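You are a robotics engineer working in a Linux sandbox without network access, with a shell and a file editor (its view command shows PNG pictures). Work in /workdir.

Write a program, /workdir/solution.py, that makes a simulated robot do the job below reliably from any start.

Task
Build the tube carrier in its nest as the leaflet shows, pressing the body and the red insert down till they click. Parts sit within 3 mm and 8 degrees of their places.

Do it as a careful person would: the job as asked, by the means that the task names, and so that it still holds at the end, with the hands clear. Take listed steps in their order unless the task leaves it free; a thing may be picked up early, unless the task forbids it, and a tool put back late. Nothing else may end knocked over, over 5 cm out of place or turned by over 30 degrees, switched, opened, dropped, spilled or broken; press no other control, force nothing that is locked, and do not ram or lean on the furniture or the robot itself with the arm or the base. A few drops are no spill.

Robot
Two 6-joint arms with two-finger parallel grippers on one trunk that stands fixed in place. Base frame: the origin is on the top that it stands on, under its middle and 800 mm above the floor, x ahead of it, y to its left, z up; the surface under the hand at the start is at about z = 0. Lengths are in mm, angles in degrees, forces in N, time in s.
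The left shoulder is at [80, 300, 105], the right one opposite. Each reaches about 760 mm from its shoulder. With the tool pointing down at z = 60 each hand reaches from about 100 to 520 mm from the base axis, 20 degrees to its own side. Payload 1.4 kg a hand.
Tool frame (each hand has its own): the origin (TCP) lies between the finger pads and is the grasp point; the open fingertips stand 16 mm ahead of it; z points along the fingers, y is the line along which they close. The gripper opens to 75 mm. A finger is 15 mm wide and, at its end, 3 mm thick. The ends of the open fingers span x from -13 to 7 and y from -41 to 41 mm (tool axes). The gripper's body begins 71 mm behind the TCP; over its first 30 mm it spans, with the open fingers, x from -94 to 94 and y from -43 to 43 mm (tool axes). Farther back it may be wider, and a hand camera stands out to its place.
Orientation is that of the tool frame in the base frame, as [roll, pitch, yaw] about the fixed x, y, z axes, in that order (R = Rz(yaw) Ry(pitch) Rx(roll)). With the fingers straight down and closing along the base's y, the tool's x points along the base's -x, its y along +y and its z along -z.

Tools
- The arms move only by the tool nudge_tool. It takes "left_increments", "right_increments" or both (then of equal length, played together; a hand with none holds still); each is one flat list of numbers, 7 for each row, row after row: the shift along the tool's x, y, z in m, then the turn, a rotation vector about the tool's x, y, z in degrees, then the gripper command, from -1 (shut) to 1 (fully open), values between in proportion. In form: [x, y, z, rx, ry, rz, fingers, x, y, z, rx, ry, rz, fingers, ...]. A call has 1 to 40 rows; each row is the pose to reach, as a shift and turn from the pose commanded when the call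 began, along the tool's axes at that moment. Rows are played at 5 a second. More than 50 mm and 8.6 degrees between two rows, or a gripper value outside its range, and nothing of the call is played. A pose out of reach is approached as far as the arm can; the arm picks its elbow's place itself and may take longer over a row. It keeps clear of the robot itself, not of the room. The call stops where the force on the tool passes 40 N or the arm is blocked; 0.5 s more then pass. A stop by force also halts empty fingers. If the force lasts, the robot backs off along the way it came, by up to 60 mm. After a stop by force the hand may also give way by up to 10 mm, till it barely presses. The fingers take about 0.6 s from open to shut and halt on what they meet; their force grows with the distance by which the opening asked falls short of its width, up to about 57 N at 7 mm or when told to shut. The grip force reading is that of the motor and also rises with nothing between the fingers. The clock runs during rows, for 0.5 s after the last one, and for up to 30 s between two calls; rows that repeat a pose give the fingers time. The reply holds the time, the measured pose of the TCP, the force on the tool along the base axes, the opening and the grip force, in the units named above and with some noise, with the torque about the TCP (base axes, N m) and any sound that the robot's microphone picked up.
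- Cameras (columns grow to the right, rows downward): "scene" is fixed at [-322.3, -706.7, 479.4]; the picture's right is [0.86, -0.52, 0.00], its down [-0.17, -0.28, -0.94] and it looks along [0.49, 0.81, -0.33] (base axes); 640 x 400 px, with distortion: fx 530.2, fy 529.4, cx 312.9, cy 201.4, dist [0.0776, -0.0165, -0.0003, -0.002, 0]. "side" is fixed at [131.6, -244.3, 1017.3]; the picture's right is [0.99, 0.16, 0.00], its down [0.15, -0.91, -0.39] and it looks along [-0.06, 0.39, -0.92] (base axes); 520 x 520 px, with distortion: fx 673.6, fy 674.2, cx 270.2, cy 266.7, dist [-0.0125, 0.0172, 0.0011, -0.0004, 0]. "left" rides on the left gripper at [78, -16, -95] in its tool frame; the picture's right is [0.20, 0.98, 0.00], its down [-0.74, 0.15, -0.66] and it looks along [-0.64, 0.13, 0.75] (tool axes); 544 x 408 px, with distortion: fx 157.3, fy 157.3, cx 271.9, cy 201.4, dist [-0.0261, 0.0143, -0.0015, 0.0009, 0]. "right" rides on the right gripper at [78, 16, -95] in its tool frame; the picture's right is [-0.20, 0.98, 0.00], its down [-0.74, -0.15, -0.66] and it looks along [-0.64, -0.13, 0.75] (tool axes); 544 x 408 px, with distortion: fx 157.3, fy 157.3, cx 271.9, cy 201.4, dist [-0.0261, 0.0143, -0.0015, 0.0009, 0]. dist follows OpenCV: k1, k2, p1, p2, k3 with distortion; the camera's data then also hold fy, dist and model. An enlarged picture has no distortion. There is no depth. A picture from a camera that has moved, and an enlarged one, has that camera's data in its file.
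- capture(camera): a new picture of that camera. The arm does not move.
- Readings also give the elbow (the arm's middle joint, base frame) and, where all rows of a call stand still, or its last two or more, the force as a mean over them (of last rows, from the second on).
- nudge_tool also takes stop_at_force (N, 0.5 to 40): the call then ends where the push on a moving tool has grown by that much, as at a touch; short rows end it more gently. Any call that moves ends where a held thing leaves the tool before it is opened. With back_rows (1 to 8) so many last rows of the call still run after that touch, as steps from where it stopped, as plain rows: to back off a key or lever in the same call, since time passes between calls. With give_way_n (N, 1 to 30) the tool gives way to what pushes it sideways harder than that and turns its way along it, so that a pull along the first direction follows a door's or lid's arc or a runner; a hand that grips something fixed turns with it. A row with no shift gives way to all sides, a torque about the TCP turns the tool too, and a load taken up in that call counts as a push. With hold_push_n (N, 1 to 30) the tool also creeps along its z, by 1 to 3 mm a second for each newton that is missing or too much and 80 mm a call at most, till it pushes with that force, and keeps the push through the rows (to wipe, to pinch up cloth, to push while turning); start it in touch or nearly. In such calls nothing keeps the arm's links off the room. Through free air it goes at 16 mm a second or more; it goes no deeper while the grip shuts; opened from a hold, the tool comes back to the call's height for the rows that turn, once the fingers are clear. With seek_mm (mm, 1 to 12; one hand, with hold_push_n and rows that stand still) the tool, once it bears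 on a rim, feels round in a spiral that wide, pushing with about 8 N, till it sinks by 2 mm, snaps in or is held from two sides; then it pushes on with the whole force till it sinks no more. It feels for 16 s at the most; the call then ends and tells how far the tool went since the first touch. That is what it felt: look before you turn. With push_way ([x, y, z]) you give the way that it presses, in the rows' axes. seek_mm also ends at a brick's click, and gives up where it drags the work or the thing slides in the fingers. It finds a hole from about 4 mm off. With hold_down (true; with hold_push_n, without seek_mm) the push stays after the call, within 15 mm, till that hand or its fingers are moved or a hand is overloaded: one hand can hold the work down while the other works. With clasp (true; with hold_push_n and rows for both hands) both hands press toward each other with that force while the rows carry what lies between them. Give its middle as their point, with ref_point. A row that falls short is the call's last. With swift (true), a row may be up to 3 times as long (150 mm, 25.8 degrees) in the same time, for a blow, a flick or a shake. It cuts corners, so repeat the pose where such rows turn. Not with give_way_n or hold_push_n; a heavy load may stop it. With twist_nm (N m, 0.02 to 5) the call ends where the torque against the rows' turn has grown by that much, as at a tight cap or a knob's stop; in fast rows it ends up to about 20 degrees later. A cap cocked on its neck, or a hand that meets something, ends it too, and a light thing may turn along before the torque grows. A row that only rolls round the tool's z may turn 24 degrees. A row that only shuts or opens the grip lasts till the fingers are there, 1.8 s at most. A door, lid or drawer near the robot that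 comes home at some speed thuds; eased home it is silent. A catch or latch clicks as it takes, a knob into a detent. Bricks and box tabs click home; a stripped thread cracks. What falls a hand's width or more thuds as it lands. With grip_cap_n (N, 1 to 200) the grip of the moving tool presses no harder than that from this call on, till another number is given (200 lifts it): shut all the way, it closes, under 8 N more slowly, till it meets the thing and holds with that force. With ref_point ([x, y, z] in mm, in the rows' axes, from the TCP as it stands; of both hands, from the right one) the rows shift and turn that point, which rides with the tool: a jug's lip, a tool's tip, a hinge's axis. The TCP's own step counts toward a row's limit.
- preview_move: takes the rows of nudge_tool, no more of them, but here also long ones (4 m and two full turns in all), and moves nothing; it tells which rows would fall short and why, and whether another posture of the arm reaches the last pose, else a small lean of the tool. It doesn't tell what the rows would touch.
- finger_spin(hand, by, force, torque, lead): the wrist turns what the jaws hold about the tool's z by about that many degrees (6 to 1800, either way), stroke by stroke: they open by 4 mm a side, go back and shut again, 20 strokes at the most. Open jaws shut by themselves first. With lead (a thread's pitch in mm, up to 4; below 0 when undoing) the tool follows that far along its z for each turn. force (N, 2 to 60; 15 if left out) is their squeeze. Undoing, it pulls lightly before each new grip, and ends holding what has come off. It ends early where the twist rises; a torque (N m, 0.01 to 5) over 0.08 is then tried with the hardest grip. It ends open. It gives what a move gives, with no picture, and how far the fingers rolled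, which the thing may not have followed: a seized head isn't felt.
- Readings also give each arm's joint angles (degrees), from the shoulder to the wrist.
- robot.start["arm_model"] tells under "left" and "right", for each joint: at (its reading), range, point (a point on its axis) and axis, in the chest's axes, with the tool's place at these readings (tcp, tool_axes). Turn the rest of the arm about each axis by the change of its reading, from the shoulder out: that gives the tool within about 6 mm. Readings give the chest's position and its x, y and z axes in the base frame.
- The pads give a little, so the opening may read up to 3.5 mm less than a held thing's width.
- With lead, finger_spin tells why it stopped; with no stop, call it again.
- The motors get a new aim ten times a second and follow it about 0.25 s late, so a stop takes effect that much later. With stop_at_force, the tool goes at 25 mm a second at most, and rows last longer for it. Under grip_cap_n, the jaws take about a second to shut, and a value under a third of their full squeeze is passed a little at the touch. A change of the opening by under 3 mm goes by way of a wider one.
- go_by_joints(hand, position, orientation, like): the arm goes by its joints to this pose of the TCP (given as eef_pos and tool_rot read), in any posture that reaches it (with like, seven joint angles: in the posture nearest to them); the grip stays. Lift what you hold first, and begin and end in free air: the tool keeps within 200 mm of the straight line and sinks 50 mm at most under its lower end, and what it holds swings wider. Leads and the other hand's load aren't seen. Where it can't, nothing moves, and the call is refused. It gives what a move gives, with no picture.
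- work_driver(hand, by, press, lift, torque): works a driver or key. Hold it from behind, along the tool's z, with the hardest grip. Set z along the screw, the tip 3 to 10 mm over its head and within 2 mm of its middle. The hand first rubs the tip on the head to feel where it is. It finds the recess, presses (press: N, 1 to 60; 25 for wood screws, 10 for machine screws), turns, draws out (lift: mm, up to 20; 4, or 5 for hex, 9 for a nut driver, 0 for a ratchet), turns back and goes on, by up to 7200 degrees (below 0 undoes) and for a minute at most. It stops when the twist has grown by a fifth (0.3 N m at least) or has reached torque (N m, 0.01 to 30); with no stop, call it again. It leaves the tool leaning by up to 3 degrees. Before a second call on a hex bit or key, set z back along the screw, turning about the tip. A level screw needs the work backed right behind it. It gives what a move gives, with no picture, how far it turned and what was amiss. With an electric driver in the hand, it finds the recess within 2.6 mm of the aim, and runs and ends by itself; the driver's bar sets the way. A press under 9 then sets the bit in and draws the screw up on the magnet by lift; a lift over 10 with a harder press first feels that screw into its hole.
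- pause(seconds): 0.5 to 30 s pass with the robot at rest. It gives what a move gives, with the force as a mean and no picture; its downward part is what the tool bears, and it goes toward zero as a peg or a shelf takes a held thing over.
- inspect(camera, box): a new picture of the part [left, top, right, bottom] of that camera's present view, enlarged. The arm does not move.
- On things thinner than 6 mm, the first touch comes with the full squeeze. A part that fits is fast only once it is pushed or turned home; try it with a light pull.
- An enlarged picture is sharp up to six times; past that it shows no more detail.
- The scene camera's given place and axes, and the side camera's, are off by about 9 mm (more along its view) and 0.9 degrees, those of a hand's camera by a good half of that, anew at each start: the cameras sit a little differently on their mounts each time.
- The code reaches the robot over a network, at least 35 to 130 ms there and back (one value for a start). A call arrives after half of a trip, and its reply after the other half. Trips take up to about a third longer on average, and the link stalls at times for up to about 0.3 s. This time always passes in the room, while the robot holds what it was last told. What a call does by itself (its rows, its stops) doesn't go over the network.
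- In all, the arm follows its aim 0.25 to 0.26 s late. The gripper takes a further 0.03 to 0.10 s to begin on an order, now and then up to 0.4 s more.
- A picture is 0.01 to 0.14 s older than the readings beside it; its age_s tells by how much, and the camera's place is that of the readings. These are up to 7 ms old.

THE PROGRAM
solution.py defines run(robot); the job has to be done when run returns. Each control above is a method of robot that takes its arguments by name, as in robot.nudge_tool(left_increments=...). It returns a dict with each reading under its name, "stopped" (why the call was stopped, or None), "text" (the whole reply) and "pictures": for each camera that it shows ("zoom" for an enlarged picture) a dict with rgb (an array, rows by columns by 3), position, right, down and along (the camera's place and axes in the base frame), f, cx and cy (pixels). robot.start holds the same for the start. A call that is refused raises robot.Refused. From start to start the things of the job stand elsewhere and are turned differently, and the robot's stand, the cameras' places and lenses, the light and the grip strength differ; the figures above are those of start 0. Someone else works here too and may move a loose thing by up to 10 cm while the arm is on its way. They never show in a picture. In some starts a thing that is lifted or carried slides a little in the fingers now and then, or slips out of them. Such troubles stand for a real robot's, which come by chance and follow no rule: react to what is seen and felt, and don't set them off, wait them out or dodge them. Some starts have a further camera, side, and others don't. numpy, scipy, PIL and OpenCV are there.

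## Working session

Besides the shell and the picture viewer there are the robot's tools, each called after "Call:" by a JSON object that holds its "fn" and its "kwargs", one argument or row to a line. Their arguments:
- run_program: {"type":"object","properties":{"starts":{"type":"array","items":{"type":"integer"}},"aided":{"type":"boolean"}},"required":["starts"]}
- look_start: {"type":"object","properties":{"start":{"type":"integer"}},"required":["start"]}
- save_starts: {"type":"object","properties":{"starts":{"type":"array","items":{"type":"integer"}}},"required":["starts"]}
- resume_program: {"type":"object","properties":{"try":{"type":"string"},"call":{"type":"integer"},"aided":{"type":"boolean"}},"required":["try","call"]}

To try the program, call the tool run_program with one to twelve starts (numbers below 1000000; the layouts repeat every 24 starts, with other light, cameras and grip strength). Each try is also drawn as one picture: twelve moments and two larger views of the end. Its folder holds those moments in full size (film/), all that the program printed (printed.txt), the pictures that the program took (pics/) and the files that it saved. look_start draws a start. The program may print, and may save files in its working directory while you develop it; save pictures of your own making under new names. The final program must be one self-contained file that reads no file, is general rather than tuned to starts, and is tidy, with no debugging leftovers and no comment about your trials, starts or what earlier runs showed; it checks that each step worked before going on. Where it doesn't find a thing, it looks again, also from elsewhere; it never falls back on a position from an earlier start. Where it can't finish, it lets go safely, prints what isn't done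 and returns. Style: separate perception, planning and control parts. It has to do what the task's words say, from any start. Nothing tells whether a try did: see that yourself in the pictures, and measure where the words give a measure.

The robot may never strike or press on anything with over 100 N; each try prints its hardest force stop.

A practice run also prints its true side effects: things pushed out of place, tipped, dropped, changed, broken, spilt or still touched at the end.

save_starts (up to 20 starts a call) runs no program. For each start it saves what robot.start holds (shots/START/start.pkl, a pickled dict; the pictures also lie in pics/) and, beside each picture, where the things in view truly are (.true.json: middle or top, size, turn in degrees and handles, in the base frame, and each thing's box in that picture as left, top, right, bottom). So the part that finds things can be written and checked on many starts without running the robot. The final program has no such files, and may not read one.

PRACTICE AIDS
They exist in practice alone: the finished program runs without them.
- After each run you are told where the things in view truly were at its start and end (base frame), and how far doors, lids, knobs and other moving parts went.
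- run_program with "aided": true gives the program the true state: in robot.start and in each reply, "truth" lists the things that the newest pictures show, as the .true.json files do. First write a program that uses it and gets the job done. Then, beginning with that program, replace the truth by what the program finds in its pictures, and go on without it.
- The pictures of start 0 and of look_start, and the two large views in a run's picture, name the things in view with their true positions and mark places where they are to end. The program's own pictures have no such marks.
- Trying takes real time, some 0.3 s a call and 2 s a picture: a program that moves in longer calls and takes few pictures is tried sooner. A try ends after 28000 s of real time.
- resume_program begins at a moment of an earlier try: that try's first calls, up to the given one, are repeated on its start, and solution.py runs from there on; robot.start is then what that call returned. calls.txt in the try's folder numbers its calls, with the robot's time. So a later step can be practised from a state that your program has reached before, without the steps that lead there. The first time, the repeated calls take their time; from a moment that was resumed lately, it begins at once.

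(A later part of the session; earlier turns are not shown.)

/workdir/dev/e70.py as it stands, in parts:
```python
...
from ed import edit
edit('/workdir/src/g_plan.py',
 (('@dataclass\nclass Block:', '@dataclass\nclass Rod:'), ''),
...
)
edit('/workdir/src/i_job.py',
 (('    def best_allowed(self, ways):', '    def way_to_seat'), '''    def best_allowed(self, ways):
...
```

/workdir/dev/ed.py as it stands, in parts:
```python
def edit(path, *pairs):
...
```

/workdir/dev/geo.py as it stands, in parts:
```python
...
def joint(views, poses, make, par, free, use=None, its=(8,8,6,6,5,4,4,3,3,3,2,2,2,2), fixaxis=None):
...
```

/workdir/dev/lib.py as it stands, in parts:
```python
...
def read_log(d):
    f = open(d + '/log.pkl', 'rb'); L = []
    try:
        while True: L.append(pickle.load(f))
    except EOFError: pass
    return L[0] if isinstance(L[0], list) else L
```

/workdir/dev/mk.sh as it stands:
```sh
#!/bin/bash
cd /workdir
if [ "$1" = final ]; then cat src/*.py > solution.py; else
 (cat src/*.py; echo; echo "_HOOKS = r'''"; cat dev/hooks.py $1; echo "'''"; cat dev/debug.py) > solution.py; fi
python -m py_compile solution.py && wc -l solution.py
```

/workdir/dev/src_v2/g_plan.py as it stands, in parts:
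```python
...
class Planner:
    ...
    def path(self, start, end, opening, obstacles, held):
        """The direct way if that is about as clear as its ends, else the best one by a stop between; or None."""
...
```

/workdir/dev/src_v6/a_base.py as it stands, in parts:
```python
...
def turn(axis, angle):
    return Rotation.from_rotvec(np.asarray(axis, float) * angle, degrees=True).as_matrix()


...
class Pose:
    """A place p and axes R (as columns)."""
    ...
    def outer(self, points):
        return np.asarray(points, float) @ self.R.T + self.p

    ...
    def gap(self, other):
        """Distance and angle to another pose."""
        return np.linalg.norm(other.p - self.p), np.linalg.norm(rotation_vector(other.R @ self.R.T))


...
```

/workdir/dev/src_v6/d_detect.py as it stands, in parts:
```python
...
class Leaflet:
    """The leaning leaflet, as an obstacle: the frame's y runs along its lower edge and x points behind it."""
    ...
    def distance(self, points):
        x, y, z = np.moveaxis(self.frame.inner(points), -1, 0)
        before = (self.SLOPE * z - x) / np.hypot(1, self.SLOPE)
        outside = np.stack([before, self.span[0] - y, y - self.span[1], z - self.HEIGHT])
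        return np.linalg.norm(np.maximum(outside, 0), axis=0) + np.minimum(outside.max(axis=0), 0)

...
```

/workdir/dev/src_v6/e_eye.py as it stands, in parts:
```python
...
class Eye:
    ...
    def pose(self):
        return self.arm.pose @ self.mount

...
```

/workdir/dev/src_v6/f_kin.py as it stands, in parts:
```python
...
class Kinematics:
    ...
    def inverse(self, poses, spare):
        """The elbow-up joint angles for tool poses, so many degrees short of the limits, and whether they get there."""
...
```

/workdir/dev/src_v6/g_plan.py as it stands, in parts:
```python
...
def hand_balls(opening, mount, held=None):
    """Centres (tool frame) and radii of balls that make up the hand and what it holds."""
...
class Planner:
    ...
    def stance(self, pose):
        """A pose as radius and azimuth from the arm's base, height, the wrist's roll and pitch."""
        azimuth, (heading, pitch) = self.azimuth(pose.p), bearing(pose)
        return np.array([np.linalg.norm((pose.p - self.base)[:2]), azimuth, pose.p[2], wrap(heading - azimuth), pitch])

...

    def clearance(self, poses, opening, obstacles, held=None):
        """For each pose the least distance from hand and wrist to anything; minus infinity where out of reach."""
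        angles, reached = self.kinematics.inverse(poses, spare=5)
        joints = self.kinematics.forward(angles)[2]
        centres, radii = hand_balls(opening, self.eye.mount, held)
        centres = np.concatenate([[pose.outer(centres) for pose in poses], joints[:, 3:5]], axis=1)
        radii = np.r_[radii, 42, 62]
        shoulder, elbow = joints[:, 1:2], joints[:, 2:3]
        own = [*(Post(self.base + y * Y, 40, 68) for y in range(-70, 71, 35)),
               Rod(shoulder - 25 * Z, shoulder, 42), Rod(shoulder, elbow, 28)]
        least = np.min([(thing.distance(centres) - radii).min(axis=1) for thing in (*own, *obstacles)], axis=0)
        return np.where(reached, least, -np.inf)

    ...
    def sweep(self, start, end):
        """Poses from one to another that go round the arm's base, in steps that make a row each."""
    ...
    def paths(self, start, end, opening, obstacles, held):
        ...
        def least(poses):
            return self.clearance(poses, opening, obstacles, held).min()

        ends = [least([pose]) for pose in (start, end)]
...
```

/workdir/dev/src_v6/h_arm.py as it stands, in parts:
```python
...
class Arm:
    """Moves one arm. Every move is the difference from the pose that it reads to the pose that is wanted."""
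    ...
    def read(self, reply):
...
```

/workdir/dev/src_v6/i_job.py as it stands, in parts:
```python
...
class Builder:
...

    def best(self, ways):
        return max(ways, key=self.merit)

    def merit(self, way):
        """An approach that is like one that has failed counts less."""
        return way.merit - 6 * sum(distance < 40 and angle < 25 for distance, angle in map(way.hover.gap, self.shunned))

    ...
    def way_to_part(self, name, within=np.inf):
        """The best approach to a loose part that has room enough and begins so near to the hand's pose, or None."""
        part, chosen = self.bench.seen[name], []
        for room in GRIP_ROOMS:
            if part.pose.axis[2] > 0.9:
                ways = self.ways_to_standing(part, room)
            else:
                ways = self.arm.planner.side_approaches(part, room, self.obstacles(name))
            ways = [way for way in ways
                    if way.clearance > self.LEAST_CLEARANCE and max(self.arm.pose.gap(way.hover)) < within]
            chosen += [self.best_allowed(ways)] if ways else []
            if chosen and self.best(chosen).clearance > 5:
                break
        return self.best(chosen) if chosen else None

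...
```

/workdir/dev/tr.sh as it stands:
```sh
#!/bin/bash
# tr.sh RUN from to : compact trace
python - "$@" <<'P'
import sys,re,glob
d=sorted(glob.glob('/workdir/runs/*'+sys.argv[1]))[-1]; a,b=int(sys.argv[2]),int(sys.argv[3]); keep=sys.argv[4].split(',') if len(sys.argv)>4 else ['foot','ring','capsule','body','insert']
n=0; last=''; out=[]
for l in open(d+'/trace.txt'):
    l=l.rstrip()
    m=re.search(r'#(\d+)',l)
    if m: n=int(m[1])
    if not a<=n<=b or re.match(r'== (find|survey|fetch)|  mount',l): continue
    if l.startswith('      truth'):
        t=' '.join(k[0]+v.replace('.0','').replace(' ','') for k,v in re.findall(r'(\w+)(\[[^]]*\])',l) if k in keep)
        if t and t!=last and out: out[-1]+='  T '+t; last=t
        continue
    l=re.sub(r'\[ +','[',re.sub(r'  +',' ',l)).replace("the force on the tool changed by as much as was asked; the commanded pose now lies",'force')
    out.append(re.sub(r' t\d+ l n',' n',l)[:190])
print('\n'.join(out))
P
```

View /workdir/runs/051_start100/film.png

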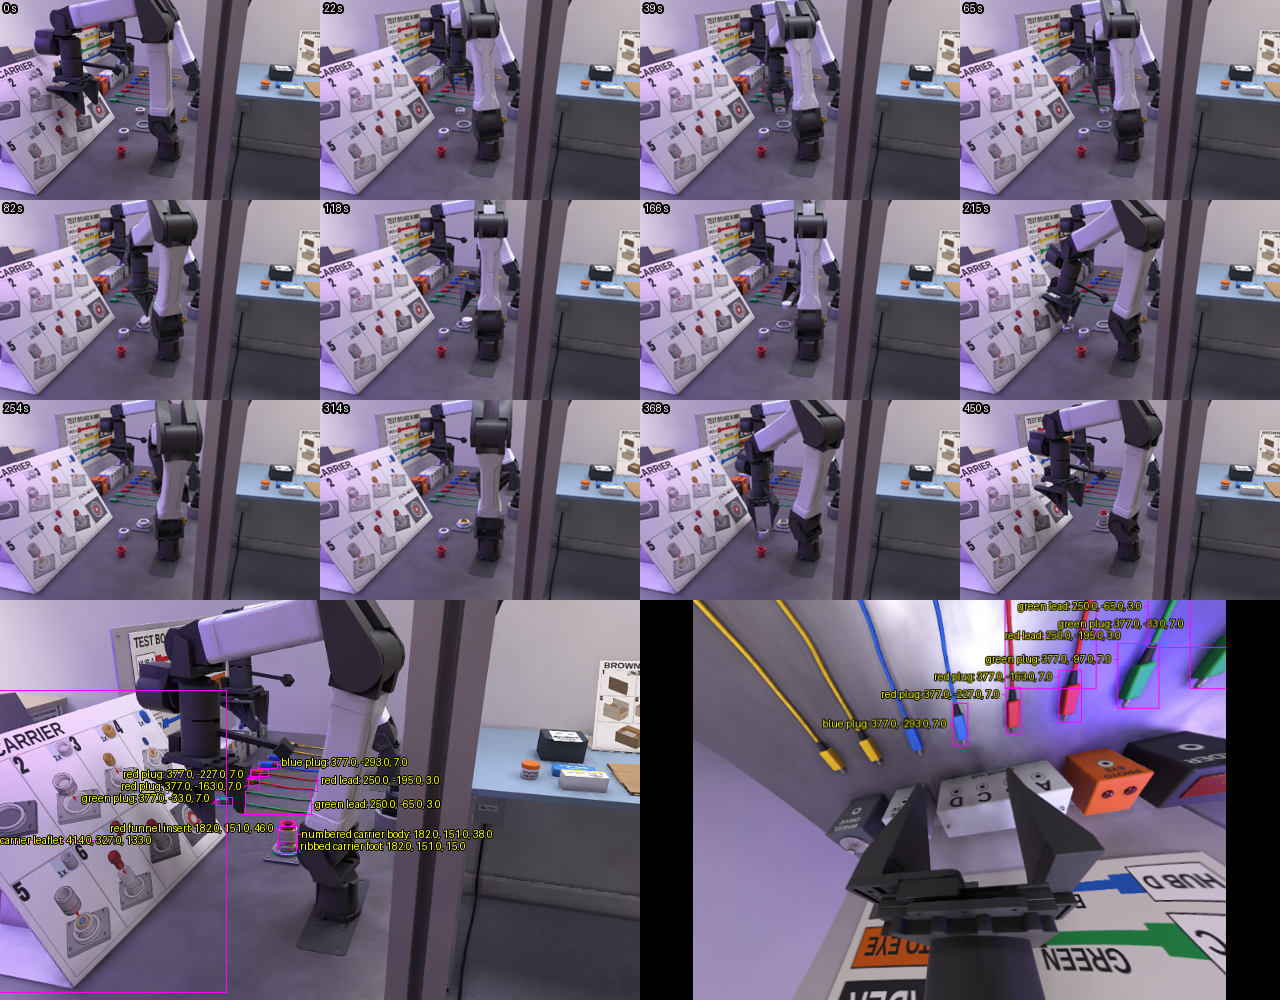

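```bash
cd /workdir; cat > dev/an64.py <<'EOF'
exec(open('/workdir/dev/lib.py').read())
for run in sys.argv[1:]:
    L=read_log('/workdir/runs/'+run); last=None
    for i,(name,args,rep) in enumerate(l[:3] for l in L):
        for t in (rep.get('truth') or []) if isinstance(rep,dict) else []:
            if 'leaflet' in t['name']:
                m=np.array(t['middle'])
                if last is None or np.abs(m-last).max()>0.6: print(run,i,name,m,t.get('turn',t.get('turned')),t.get('size'), rep.get('left_eef_pos'), rep.get('left_wrist_force'))
                last=m
EOF
python dev/an64.py 051_start100; dev/tr.sh 051_start100 141 185 | cut -c1-170 | grep -v "^ *#[0-9]* look" | head -60; grep -n "class Leaflet" -B1 -A40 src/*.py | cut -d- -f3- | head -120
```

```text
 #141 n4 d[-46.7 0.7 -54. ] g48 -> p[282.8 183.2 102.4] F[-0.8 -0.1 -0.7] op47.8  T f[293,210,9] r[53,68,6] c[111,142,6] b[222,241,15] i[190,342,14]
== pick foot #141 t178
== get_over foot #141 t178
 #142 n2 d[-0. -0. 0.] g53 -> p[282.9 183.1 102.5] F[-0.2 0.3 -0.4] op52.7
 #144 n2 d[0. 0. 0.] g46 -> p[283.1 183.5 103.1] F[-1.2 -0.1 -0.4] op45.7
 #146 n2 d[0. 0. -0.] g74 -> p[283.1 183.3 103.9] F[-0.6 0.1 -0.4] op73.8
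 way [246.6 -30.8 105. 20.4 20. ] clear 3 merit -2 open 46
 #149 n19 d[-10.9 -5.4 8. ] g46 -> p[272.4 173.5 105.3] F[-0.8 0.7 -0.6] op46.3
 #151 recognise near [276.9 173.1 11.1] -> foot p[287.2 210.3 -1.2] lean[2.1 0.4] sup 0.88 axis [0.4 0.1 10. ] mid [287.5 210.3 7.3] ev 93 OK
 #152 identify [('body', 0.97), ('foot', 0.97), ('ring', 0.6), ('nest', 0.59), ('insert', 0.56)] [219. 242. 0.] -> body p[217.7 242.7 0.9] lean[2.1 0.1] sup 0.88
 refreshed trunk trunk p[0. 0. 0.] lean[0. 0.] sup 0.00 clutter [] leaflet [303. 293.8 -1.2]
 #153 n2 d[0. 0. 0.] g53 -> p[272.7 173.4 105.5] F[0.3 0. 1. ] op53.2
 wayc [240.4 -21.9 105. 20.4 17.9] clear 6 merit 0 open 53
 way [240.4 -21.9 105. 20.4 17.9] clear 6 merit 0 open 53
 #157 n2 d[-3.3 38.5 1.8] g53 -> p[282.7 210.7 104.8] F[0.1 0. 0.8] op53.2
== grip #157 t212
 #159 n3 d[14.6 0.1 48.9] g53 -> p[284.8 210.5 55.5] F[-0.1 -0.1 0. ] op53.2
 #160 n1 d[0.9 0. 1.5] g53 -> p[283.5 211.3 52.8] F[1.3 -0.4 -0.5] op53.2
 #161 n1 d[-0.7 -0.5 -0.8] g53 -> p[283.2 211. 52.7] F[-0.8 -0.2 -0.9] op53.2
 #163 n1 d[2.5 -0.3 12. ] g53 -> p[285.6 210. 42.4] F[0.3 0.8 0.1] op53.2
 #164 n1 d[0.9 0.3 1.7] g53 -> p[286.5 209.9 41.2] F[0.2 -0.8 -0.3] op53.2
 #165 n1 d[1.1 0.4 0.3] g53 -> p[284.4 210.6 38.9] F[-0.3 -0.9 0.3] op53.2
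 #167 n1 d[-0.4 0.1 1.2] g53 -> p[284.5 209.5 38.6] F[-1.4 2.1 -0.7] op53.2
 #168 n1 d[-0.4 0.8 0.8] g53 -> p[285.3 210.6 38.5] F[-0.5 0.6 -0.3] op53.2
 #170 n7 d[4.2 0.1 12.8] g53 feel -> p[285.1 211.2 24.1] F[0.7 0. 0. ] op53.2
 #171 n1 d[-0.4 -0.4 -0.8] g53 -> p[285.2 211.4 24.1] F[0. -0.9 0.5] op53.2
 #172 n1 d[-0.3 -0.5 -0.8] g53 -> p[285. 211.1 24.1] F[-0.2 0.3 0.2] op53.2
 #173 n1 d[-0.5 -0.3 -0.8] g53 -> p[285.2 211.4 24.8] F[-0.7 -0.7 -0.5] op53.2
 #175 n2 d[0. 0. 0.] g0 -> p[285.3 210.5 24.8] F[0.1 0.1 1. ] op36.0
 shut True op 36.0 want 37.0 upright pitch 20
 #176 n2 d[-6.9 0.2 -18.8] g0 -> p[284.5 211. 43.4] F[-0.1 -0.3 0. ] op36.0  T f[292,210,27] r[53,68,6] c[111,142,6] b[222,241,15] i[190,342,14]
 #178 n4 d[-18.3 -0.4 -58.8] g0 -> p[284.6 211.7 104.1] F[-0.3 0.1 -0.3] op36.0  T f[292,210,87] r[53,68,6] c[111,142,6] b[222,241,15] i[190,342,14]
== place foot #178 t231
 #180 n5 d[104.5 -57.7 -32.8] g0 -> p[177.3 156.7 108.1] F[0.2 -0.8 0.6] op36.0  T f[184,150,91] r[53,68,6] c[111,142,6] b[222,241,15] i[190,342,14]
== put_in foot #180 t233
 #182 n3 d[17. 1.1 46.5] g0 -> p[173.1 156.9 60.3] F[-0.3 0.3 0.1] op36.0  T f[180,150,43] r[53,68,6] c[111,142,6] b[222,241,15] i[190,342,14]
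 #183 n1 d[-0.3 0.7 1.9] g0 -> p[173.6 156.7 58.1] F[-0.4 -0.4 1.3] op36.0  T f[181,150,41] r[53,68,6] c[111,142,6] b[222,241,15] i[190,342,14]
 #184 n1 d[-0.6 0.6 -0.3] g0 -> p[174.4 157.1 57.7] F[0.3 0. -0.1] op36.0  T f[181,151,40] r[53,68,6] c[111,142,6] b[222,241,15] i[190,342,14]
@dataclass
src/d_detect.py:97:class Leaflet:
    """The leaning leaflet, as an obstacle: the frame's y runs along its lower edge and x points behind it."""
    frame: Pose
    span: tuple
    WIDTH, HEIGHT, SLOPE = 420, 270, 0.505

    def distance(self, points):
        x, y, z = np.moveaxis(self.frame.inner(points), -1, 0)
        before = (self.SLOPE * z - x) / np.hypot(1, self.SLOPE)
        outside = np.stack([before, self.span[0] - y, y - self.span[1], z - self.HEIGHT])
        return np.linalg.norm(np.maximum(outside, 0), axis=0) + np.minimum(outside.max(axis=0), 0)

    def agrees_with(self, other, point):
        apart = self.frame.inner(point)[0] - other.frame.inner(point)[0]
        return abs(apart) < 45 and self.frame.gap(other.frame)[1] < 10


def find_leaflet(view, origin):
    """The leaflet by its lower edge: the nearest long straight line across the table, ahead of a point on it. What
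    is hidden of that line counts to it."""
    plan, seen, corner = plan_view(view, origin[2], slant=2.4)
    field = np.dstack([*edge_field(plan, 1.2, 0.015), seen]).astype(np.float32)
    offsets, steps = np.arange(130, 420), np.arange(-520, 420, 4)
    window, lines = Leaflet.WIDTH // 4, []
    for yaw in np.arange(-32, 32, 0.5):
        frame = Pose(origin, turn(Z, yaw))
        first = frame.outer((offsets[0], steps[0], 0))[:2] - corner
        warp = np.column_stack([4 * frame.R[:2, 1], frame.R[:2, 0], first])
        turned = cv2.warpAffine(field, warp, (len(steps), len(offsets)), flags=cv2.INTER_LINEAR | cv2.WARP_INVERSE_MAP)
        agreement = np.maximum(turned @ polar(1, 2 * yaw), 0)
        sums = np.cumsum(turned[..., 2] * (agreement - 0.3), axis=1)
        sums = sums[:, window:] - sums[:, :-window]
        lines += [(sums[i].max(), yaw, offsets[i], sums[i]) for i in np.nonzero(sums.max(axis=1) > 10)[0]]
    if not lines:
        return None
    best, yaw, _, _ = max(lines, key=lambda line: line[0])
    parallel = [line for line in lines if line[1] == yaw and line[0] > 0.6 * best]
    score, _, offset, row = min(parallel, key=lambda line: line[2])
    starts = steps[:-window][row > score - 2]
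    return Leaflet(Pose(origin, turn(Z, yaw)) @ Pose(offset * X), (starts.min(), starts.max() + Leaflet.WIDTH))
Traceback (most recent call last):
  File "/workdir/dev/an64.py", line 7, in <module>
    m=np.array(t['middle'])
               ~^^^^^^^^^^
KeyError: 'middle'
```

```bash
cd /workdir; cat > dev/an64.py <<'EOF'
exec(open('/workdir/dev/lib.py').read())
for run in sys.argv[1:]:
    L=read_log('/workdir/runs/'+run); last=None
    for i,(name,args,rep) in enumerate(l[:3] for l in L):
        for t in (rep.get('truth') or []) if isinstance(rep,dict) else []:
            if 'leaflet' in t['name']:
                key=[k for k in t if k in ('middle','top','place','position')]
                if last is None: print({k:v for k,v in t.items()})
                m=np.array(t[key[0]]) if key else np.zeros(3)
                if last is None or np.abs(m-last).max()>0.6: print(run,i,name,m,{k:v for k,v in t.items() if 'turn' in k or 'size' in k}, rep.get('left_eef_pos'), rep.get('left_wrist_force'))
                last=m
EOF
python dev/an64.py 051_start100 | cut -c1-400 | head -30; grep -h "leaflet" runs/051_start100/trace.txt | grep -oE "leaflet \[.*" | uniq -c
```

```text
{'name': 'carrier leaflet', 'centre': [408.0, 328.0, 133.0], 'size': [420.0, 193.0, 265.0], 'yaw': -92.0, 'tilt': 0, 'foot_top_z': [0.0, 265.0]}
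051_start100 0 start [0. 0. 0.] {'size': [420.0, 193.0, 265.0]} [304.9, 297.0, 134.1] [-0.5, -1.1, 0.6]
      1 leaflet [295.  292.    3.7]
      1 leaflet [295.  292.    4.8]
      1 leaflet [302.  276.9  12.7]
      3 leaflet [303.  293.8  -1.2]
      1 leaflet [303.1 298.1   1.8]
      1 leaflet [306.1 302.3   4.9]
```

```bash
cd /workdir; cat > dev/an64.py <<'EOF'
exec(open('/workdir/dev/lib.py').read())
for run in sys.argv[1:]:
    L=read_log('/workdir/runs/'+run); last=None; li=0
    for i,(name,args,rep) in enumerate(l[:3] for l in L):
        for t in (rep.get('truth') or []) if isinstance(rep,dict) else []:
            if 'leaflet' in t['name']:
                m=np.array(t['centre'])
                if last is None or np.abs(m-last).max()>0.6: print(run,'after',li,'at',i,name,m,t['yaw'],t['size'],rep.get('left_eef_pos'), rep.get('left_wrist_force'))
                last=m; li=i
EOF
python dev/an64.py 051_start100 | cut -c1-400 | head -30; for r in runs/05[1]_* runs/047_* runs/04[12]_*; do python dev/an64.py $(basename $r) | tail -n +2; done | cut -c1-200 | head -40
```

```text
051_start100 after 0 at 0 start [408. 328. 133.] -92.0 [420.0, 193.0, 265.0] [304.9, 297.0, 134.1] [-0.5, -1.1, 0.6]
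051_start100 after 138 at 139 nudge_tool [414. 327. 133.] -91.0 [420.0, 193.0, 265.0] [281.8, 183.0, 34.0] [-0.7, -0.3, 0.4]
051_start100 after 138 at 139 nudge_tool [414. 327. 133.] -91.0 [420.0, 193.0, 265.0] [281.8, 183.0, 34.0] [-0.7, -0.3, 0.4]
```

```bash
cd /workdir; cat > dev/an65.py <<'EOF'
exec(open('/workdir/dev/lib.py').read())
L=read_log('/workdir/runs/051_start100')
class R: pass
r=R(); r.start=L[0][2]; r.Refused=Exception
arm=Arm(r,'left'); pl=arm.planner
for yaw in (-4,-2,0):
  leaf=Leaflet(Pose((295,292,4.8),turn(Z,yaw)),(-200,300))
  for i in (137,138,139):
    arm.read(L[i][2]); c,rad=hand_balls(36,arm.eye.mount); d=leaf.distance(arm.pose.outer(c))-rad
    print(yaw,i,pl.stance(arm.pose).round(0),d.min().round(1),c[d.argmin()])
# the start pose of the blocked paths
arm.read(L[135][2]); print(pl.stance(arm.pose).round(1), arm.angles, [arm.kinematics.inverse([arm.pose],spare=s)[1] for s in (0,1,2,5)])
for s in (0,5):
    goal=pl.pose((210,-30,105,0,42)); print(s, arm.kinematics.inverse(pl.sweep(arm.pose,goal),spare=s)[1])
EOF
python dev/an65.py; cat src/f_kin.py
```

```text
-4 137 [249. -28. 107. -90.  41.] 7.2 [  82.46  -16.43 -101.29]
-4 138 [250. -28.  58. -90.  41.] -15.4 [  82.46  -16.43 -101.29]
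-4 139 [251. -28.  34. -90.  41.] -26.4 [  82.46  -16.43 -101.29]
-2 137 [249. -28. 107. -90.  41.] 6.8 [  82.46  -16.43 -101.29]
-2 138 [250. -28.  58. -90.  41.] -15.9 [  82.46  -16.43 -101.29]
-2 139 [251. -28.  34. -90.  41.] -26.9 [  82.46  -16.43 -101.29]
0 137 [249. -28. 107. -90.  41.] 6.4 [  82.46  -16.43 -101.29]
0 138 [250. -28.  58. -90.  41.] -16.3 [  82.46  -16.43 -101.29]
0 139 [251. -28.  34. -90.  41.] -27.3 [  82.46  -16.43 -101.29]
[202.3 -55.1  97.4 -48.2 -32.6] [ 73.   17.5 104.4  87.5 105.  -26.7] [array([ True]), array([False]), array([False]), array([False])]
0 [ True  True  True  True  True  True  True  True  True  True  True  True  True  True  True  True  True  True]
5 [False False  True  True  True  True  True  True  True  True  True  True  True  True  True  True  True  True]
# ======================================================================================================
# Planning: the arm's kinematics
# ======================================================================================================

class Kinematics:
    """One arm, from the robot's own description of it. All methods work on many postures at once."""

    def __init__(self, model, chest):
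        self.joints = [i for i, axis in enumerate(model['axis']) if np.any(axis)]
        self.home, self.range, points, axes = (np.array(model[key], float)[self.joints]
                                               for key in ('at', 'range', 'point', 'axis'))
        self.points, self.axes = chest.outer(points), unit(axes) @ chest.R.T
        self.tool = chest @ Pose(model['tcp'], np.transpose(model['tool_axes']))
        self.base = self.points[0] * (1, 1, 0)

    def forward(self, angles):
        """The tool's places and axes, and the joints' points and axes."""
        R, p = np.tile(np.eye(3), (len(angles), 1, 1)), np.zeros((len(angles), 3))
        points, axes = [], []
        for point, axis, angle in zip(self.points, self.axes, (angles - self.home).T):
            points.append(R @ point + p)
            axes.append(R @ axis)
            R = R @ turn(axis, angle[:, None])
            p = points[-1] - R @ point
        return R @ self.tool.p + p, R @ self.tool.R, np.stack(points, axis=1), np.stack(axes, axis=1)

    def inverse(self, poses, spare):
        """The elbow-up joint angles for tool poses, so many degrees short of the limits, and whether they get there."""
        p, R = np.array([pose.p for pose in poses]), np.array([pose.R for pose in poses])
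        azimuth = np.degrees(np.arctan2(p[:, 1] - self.base[1], p[:, 0] - self.base[0]))
        heading = np.degrees(np.arctan2(-R[:, 0, 1], R[:, 1, 1]))
        angles = np.tile([0.0, 10, 110, 60, 90, 0], (len(poses), 1))
        angles[:, 0] = azimuth * np.sign(self.axes[0, 2])
        angles[:, 5] = wrap(heading - azimuth) * np.sign(self.axes[5, 2])
        for _ in range(20):
            now_p, now_R, points, axes = self.forward(angles)
            miss = np.hstack([p - now_p, 200 * np.radians(rotation_vector(R @ now_R.transpose(0, 2, 1)))])
            if np.abs(miss).max() < 0.1:
                break
            slopes = np.concatenate([np.cross(axes, now_p[:, None] - points), 200 * axes], axis=2)
            damped = slopes @ slopes.transpose(0, 2, 1) + 25 * np.eye(6)
            step = np.linalg.solve(damped, slopes @ miss[..., None])[..., 0]
            step = np.degrees(step) * np.minimum(1, 0.45 / np.maximum(np.abs(step).max(axis=1, keepdims=True), 1e-9))
            angles = np.clip(angles + step, self.range[:, 0] + spare, self.range[:, 1] - spare)
        return angles, np.linalg.norm(miss, axis=1) < 0.5
```

```bash
cd /workdir; python - <<'EOF'
import sys; sys.path.insert(0,'/workdir/dev')
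from ed import edit
edit('/workdir/src/g_plan.py',
('''    def clearance(self, poses, opening, obstacles, held=None):
        """For each pose the least distance from hand and wrist to anything; minus infinity where out of reach."""
        angles, reached = self.kinematics.inverse(poses, spare=5)
''','''    def clearance(self, poses, opening, obstacles, held=None, spare=5):
        """For each pose the least distance from hand and wrist to anything; minus infinity where it cannot be reached
        with so many degrees to spare in each joint."""
        angles, reached = self.kinematics.inverse(poses, spare)
'''),
("            return self.clearance(poses, opening, obstacles, held).min()\n","            return self.clearance(poses, opening, obstacles, held, spare=0).min()\n"))
edit('/workdir/src/i_job.py',
('''    def best(self, ways):
        return max(ways, key=self.merit)
''','''    def has_room(self, way):
        return way.clearance > self.LEAST_CLEARANCE

    def best(self, ways):
        return max(ways, key=lambda way: (self.has_room(way), self.merit(way)))
'''),
('''            ways = [way for way in ways
                    if way.clearance > self.LEAST_CLEARANCE and max(self.arm.pose.gap(way.hover)) < within]
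''','''            ways = [way for way in ways if self.has_room(way) and max(self.arm.pose.gap(way.hover)) < within]
'''))
EOF
cat src/e_eye.py
```

```text
# ======================================================================================================
# Perception: a hand's camera, and what it has seen of the table
# ======================================================================================================

class Eye:
    """Takes pictures with one hand's camera and places them by that hand's read pose."""
    PALM = [(x, y, z) for x in (-94, 7) for y in (-45, 45) for z in (-62, -101)]

    def __init__(self, robot, arm):
        self.robot, self.arm = robot, arm
        self.lens = robot.start['pictures'][arm.side]
        given = Pose(self.lens['position'], np.transpose([self.lens[key] for key in ('right', 'down', 'along')]))
        self.nominal = self.mount = arm.pose.inverse() @ given
        self.trust = 0.0

    @property
    def pose(self):
        return self.arm.pose @ self.mount

    def fingers(self):
        return Solid(Fingers(self.arm.opening), self.arm.pose, (10, 10, 10), 0.3)

    def view(self, reply, picture):
        self.arm.listen(reply)
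        return View(reply['pictures'][picture], self.pose)

    def wide(self):
        view = self.view(self.robot.capture(camera=self.arm.side), self.arm.side)
        fingers = Fingers(self.arm.opening)
        for block in (fingers.surface(-1), fingers.surface(1), self.PALM):
            view.cover(self.arm.pose.outer(block))
        return view

    def zoom(self, solids, margin):
        """An enlarged picture of the solids, with so many mm around them."""
        points = np.concatenate([s.pose.outer(s.shape.edges(s.pose.inner(self.pose.p))[0]) for s in solids])
        local = self.pose.inner(points)
        distortion = np.array(self.lens['dist'], float)
        pixels = cv2.projectPoints(local, np.zeros(3), np.zeros(3), camera_matrix(self.lens), distortion)[0][:, 0]
        size = np.array(self.lens['rgb'].shape[1::-1])
        low, high = np.clip(pixels.min(axis=0), 0, size), np.clip(pixels.max(axis=0), 0, size)
        share = np.clip(((high - low + 2 * margin * self.lens['f'] / local[:, 2].mean()) / size).max(), 1 / 6, 0.9)
        corner = np.clip((low + high - share * size) / 2, 0, (1 - share) * size)
        box = [int(round(value)) for value in (*corner, *(corner + share * size))]
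        return self.view(self.robot.inspect(camera=self.arm.side, box=box), 'zoom')

    def calibrate(self):
        """Finds where the camera truly sits, from the fingers' outline. It keeps the clearest of its tries."""
        if self.trust > 0.88:
            return
        view = self.zoom([self.fingers()], 16)
        view.pose = self.arm.pose @ self.nominal
        fingers = refine(view, search(view, [self.fingers()], 18, 18))[0]
        if fingers.support > max(self.trust, 0.6):
            self.trust, self.mount = fingers.support, fingers.pose.inverse() @ view.pose

    def identify(self, hints):
        """The thing that an enlarged picture shows at a sighting, or None."""
        guesses = [Solid(SHAPES[hint.name], Pose(hint.base), (8, 8, 8), 4) for hint in hints]
        view = self.zoom(guesses, 12)
        likeliest = max((refine(view, search(view, [guess], 7, 22)) for guess in guesses), key=support)
        solid = best_fit(view, likeliest, 3, 8)[0]
        standing = abs(solid.pose.p[2]) < 25 and angle_between(solid.pose.axis, Z) < 12
        return solid if solid.support > 0.6 and standing else None

    def recognise(self, shape, middle, doubt, known):
        """The way in which a part rests near a point, or None if it isn't seen there. Its tint tells it from the known
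        things, given as groups of solids; if it has none, their edges don't count for it."""
        view = self.zoom([Solid.about(shape, middle), *(solid for group in known for solid in group)], doubt + 8)
        others = [self.fingers()]
        for group in known:
            group = refine(view, search(view, group, 25, 20, others), others)
            if support(group) > 0.55:
                others += group
                if not shape.tint:
                    view.discount(np.concatenate([solid.outline(view, group)[0] for solid in group]))
        part = best_resting(view, shape, middle, doubt, others)
        plain = part.support > 0.6 and part.evidence > shape.radius ** 2 / (24 if shape.tint else 12)
        return part if plain and (not shape.tint or shows_tint(view, part)) else None

    def look(self, solids, doubt, beside=()):
        """Fits solids that are within so many mm of where they are thought to be, and the part in the fingers."""
        view = self.zoom(solids + self.arm.load(), doubt + 4)
        if self.arm.held:
            self.arm.held = self.fit_held(view, solids)
        return solids and best_fit(view, solids, doubt, max(doubt, 6), [self.fingers(), *self.arm.load(), *beside])

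    def fit_held(self, view, others):
        """The part in the fingers (tool frame). It is taken to have slid straight out unless more is plain to see."""
        known, others = self.arm.load()[0], [self.fingers(), *others]
        slid = replace(known, slack=(0.15, 0.15, 3), lean_slack=0.7)
        best = refine(view, search(view, [slid], 4, 0, others), others, anchor=known.pose)[0]
        if best.support < known.support - 0.05:
            free = best_fit(view, [replace(known, slack=(2, 2, 3), lean_slack=3)], 8, 4, others)[0]
            best = free if free.support > best.support + 0.1 else best
        return replace(best, pose=self.arm.pose.inverse() @ best.pose)


class Bench:
    """What is known of the table: the nest with what is built in it, the loose parts and the obstacles."""
    NEAR = 125

    def __init__(self):
        self.seen = {}
        self.built = {}
        self.leaflet = None
        self.trunk = Solid(SHAPES['trunk'], Pose(), (10, 10, 4), 1)
        self.clutter = []
        self.upset = False      # whether loose parts may have fallen over

    def seat(self, name):
        """Where a part's underside is or belongs: on its host's axis, at its height over the nest's plate."""
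        offset = self.built.get(name, self.built.get(FITS[name].host, (0, 0)))
        return self.seen['nest'].pose @ Pose((*offset, FITS[name].seat))

    def stack(self):
        """The nest and those parts in it that can be seen."""
        hidden = ('ring', 'capsule') if 'body' in self.built else ()
        return [replace(self.seen['nest'], slack=(5, 5, 5), lean_slack=2)] + [
            Solid(SHAPES[name], self.seat(name), (FITS[name].play, FITS[name].play, 0.05), 0.05)
            for name in self.built if name not in hidden]

    def measure_stack(self, eye, doubt):
        """Fits the stack to a new picture. Gives the fitted solids by name, or None if it isn't there."""
        stack = eye.look(self.stack(), doubt)
        if support(stack) < 0.55 or abs(stack[0].pose.p[2] - NEST_PLATE) > 20:
            return None
        self.seen['nest'] = stack[0]
        for part in stack[1:]:
            fit = FITS[part.shape.name]
            host = np.array(self.built.get(fit.host, (0, 0)))
            offset = stack[0].pose.inner(part.pose.p)[:2] - host
            self.built[part.shape.name] = host + unit(offset) * min(np.linalg.norm(offset), fit.play)
        return {solid.shape.name: solid for solid in stack}

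    def check_seat(self, eye, name):
        """Whether a part that has just gone into the nest is seen to sit in its place. If so, it counts as built."""
        fit = FITS[name]
        self.built[name] = self.seen['nest'].pose.inner(self.seat(name).p)[:2]
        stack = self.measure_stack(eye, 8)
        if not (stack and stack[name].support > 0.53 and
                np.linalg.norm(stack[fit.host].pose.inner(stack[name].pose.p)[:2]) < fit.play + 1.2):
            del self.built[name]
        return name in self.built

    def neighbours(self, point, within, apart):
        """The known things near a point, but for one, as groups of solids."""
        groups = [self.stack() if name == 'nest' else [solid] for name, solid in self.seen.items() if name != apart]
        return [group for group in groups if level_distance(group[0].middle, point) < within]

    def measure_part(self, eye, name, doubt):
        """Fits a loose part to a new picture. Gives its pose; if it isn't there, forgets it and gives None. Where there
        is little doubt about its place, less of it has to show."""
        part = self.seen.pop(name)
        beside = sum(self.neighbours(part.middle, 35, name), [])
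        part = eye.look([replace(part, slack=(5, 5, 5), lean_slack=0.15 * part.shape.radius)], doubt, beside)[0]
        if part.support < (0.5 if doubt > 10 else 0.35):
            return None
        self.seen[name] = part
        return part.pose

    def settle(self, eye, name, level):
        """Slides a loose part along the line of sight toward a level that has been felt; less if that line is flat."""
        part = self.seen[name]
        ray = unit(part.middle - eye.pose.p)
        slide = np.clip(level - part.footing[2], -14, 14) * ray[2] / (ray[2] ** 2 + 0.1)
        self.seen[name] = replace(part, pose=part.pose.shifted(slide * ray))
        return self.seen[name].pose

    def recognise(self, eye, name, point, doubt):
        """Looks for a loose part near a point, however it may lie. Tells whether it is there."""
        self.seen.pop(name, None)
        part = eye.recognise(SHAPES[name], point, doubt, self.neighbours(point, 60, name))
        if part and -25 < part.footing[2] < FITS[name].mouth + 35:
            self.seen[name] = part
        return name in self.seen

    def is_on_catch(self, part):
        """Whether a part with a catch is so far in that it only needs pressing."""
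        x, y, z = self.seat(part.shape.name).inner(part.pose.p)
        return FITS[part.shape.name].clicks > 0 and np.hypot(x, y) < 4 and abs(z) < 7 and part.pose.axis[2] > 0.98

    def is_open(self, point):
        """Whether a point lies on the open table."""
        behind_leaflet = self.leaflet is not None and self.leaflet.distance(point) < -12
        return level_distance(point, self.trunk.pose.p) > 40 and not behind_leaflet

    def is_vacant(self, point):
        """Whether a loose part could stand there."""
        return self.is_open(point) and not (self.built and level_distance(point, self.seen['nest'].pose.p) < 35)

    def note(self, solid):
        if solid.shape.name not in self.built and not (self.built and solid.shape.name == 'nest'):
            self.seen[solid.shape.name] = solid

    def look_for(self, eye, wanted, view):
        """Looks closely at all that may be one of the wanted things in a wide picture."""
        for hints in sightings(view):
            likely = [hint for hint in hints
                      if hint.name in wanted and hint.name not in self.seen and hint.score > hints[0].score - 0.15]
            known = any(level_distance(solid.pose.p, hints[0].base) < 15 for solid in self.seen.values())
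            if likely and not known and self.is_vacant(likely[0].base) and (solid := eye.identify(hints)):
                self.note(solid)

    def look_for_fallen(self, eye, name, view):
        """Looks closely at all that may be a fallen part in a wide picture, and at the nest if that is near."""
        shape = SHAPES[name]
        points = [point for point in blobs_of(view, shape)
                  if self.is_open(point) and (shape.tint or not self.neighbours(point, 12, name))][:4]
        mouth = self.seat(name).outer((FITS[name].mouth - FITS[name].seat + shape.height / 4) * Z)
        if level_distance(mouth, view.pose.p) < self.NEAR and view.shows(view.project(mouth)):
            points.insert(0, mouth)
        return any(self.recognise(eye, name, point, 15) for point in points)

    def refresh(self, eye, name):
        """Measures a loose part and all that stands near it anew, since the readings err differently in each pose."""
        view, place = eye.wide(), self.seen[name].footing

        def near(point):
            return level_distance(point, place) < self.NEAR and view.shows(view.project(point))

        if self.built and near(self.seen['nest'].pose.p):
            self.measure_stack(eye, 25)
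        if self.upset:
            self.recognise(eye, name, self.seen[name].middle, 25)
        else:
            self.measure_part(eye, name, 25)
        if name not in self.seen:
            return
        place = self.seen[name].footing
        if near(self.trunk.pose.p + 40 * unit(place - self.trunk.pose.p)):
            trunk = Solid(SHAPES['trunk'], Pose(place[2] * Z, lean(Z, upward(self.seen[name].pose))), (10, 10, 3), 0.5)
            trunk = refine(view, search(view, [trunk], 30, 10, [eye.fingers()]), [eye.fingers()])[0]
            self.trunk = trunk if trunk.support > 0.5 else self.trunk
        self.clutter = []
        for hints in reversed(sightings(view)):
            point = hints[0].base
            if near(point) and hints[0].score > 0.6 and self.is_vacant(point) and level_distance(point, place) > 20:
                solid = eye.identify(hints)
                if solid and solid.shape.name != name:
                    self.note(solid)
                elif hints[0].score > 0.8:
                    self.clutter.append(Solid(SHAPES[hints[0].name], Pose(point)))
        if self.leaflet and self.leaflet.distance(place) < self.NEAR:
            leaflet = find_leaflet(view, eye.arm.kinematics.base + place[2] * Z)
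            if leaflet and leaflet.agrees_with(self.leaflet, place):
                self.leaflet = Leaflet(leaflet.frame, self.leaflet.span)
```

```bash
cd /workdir; dev/mk.sh; awk 'length>120' src/*.py; rm -rf dev/src_v6; cp -r src dev/src_v6
```

```text
1843 solution.py
```

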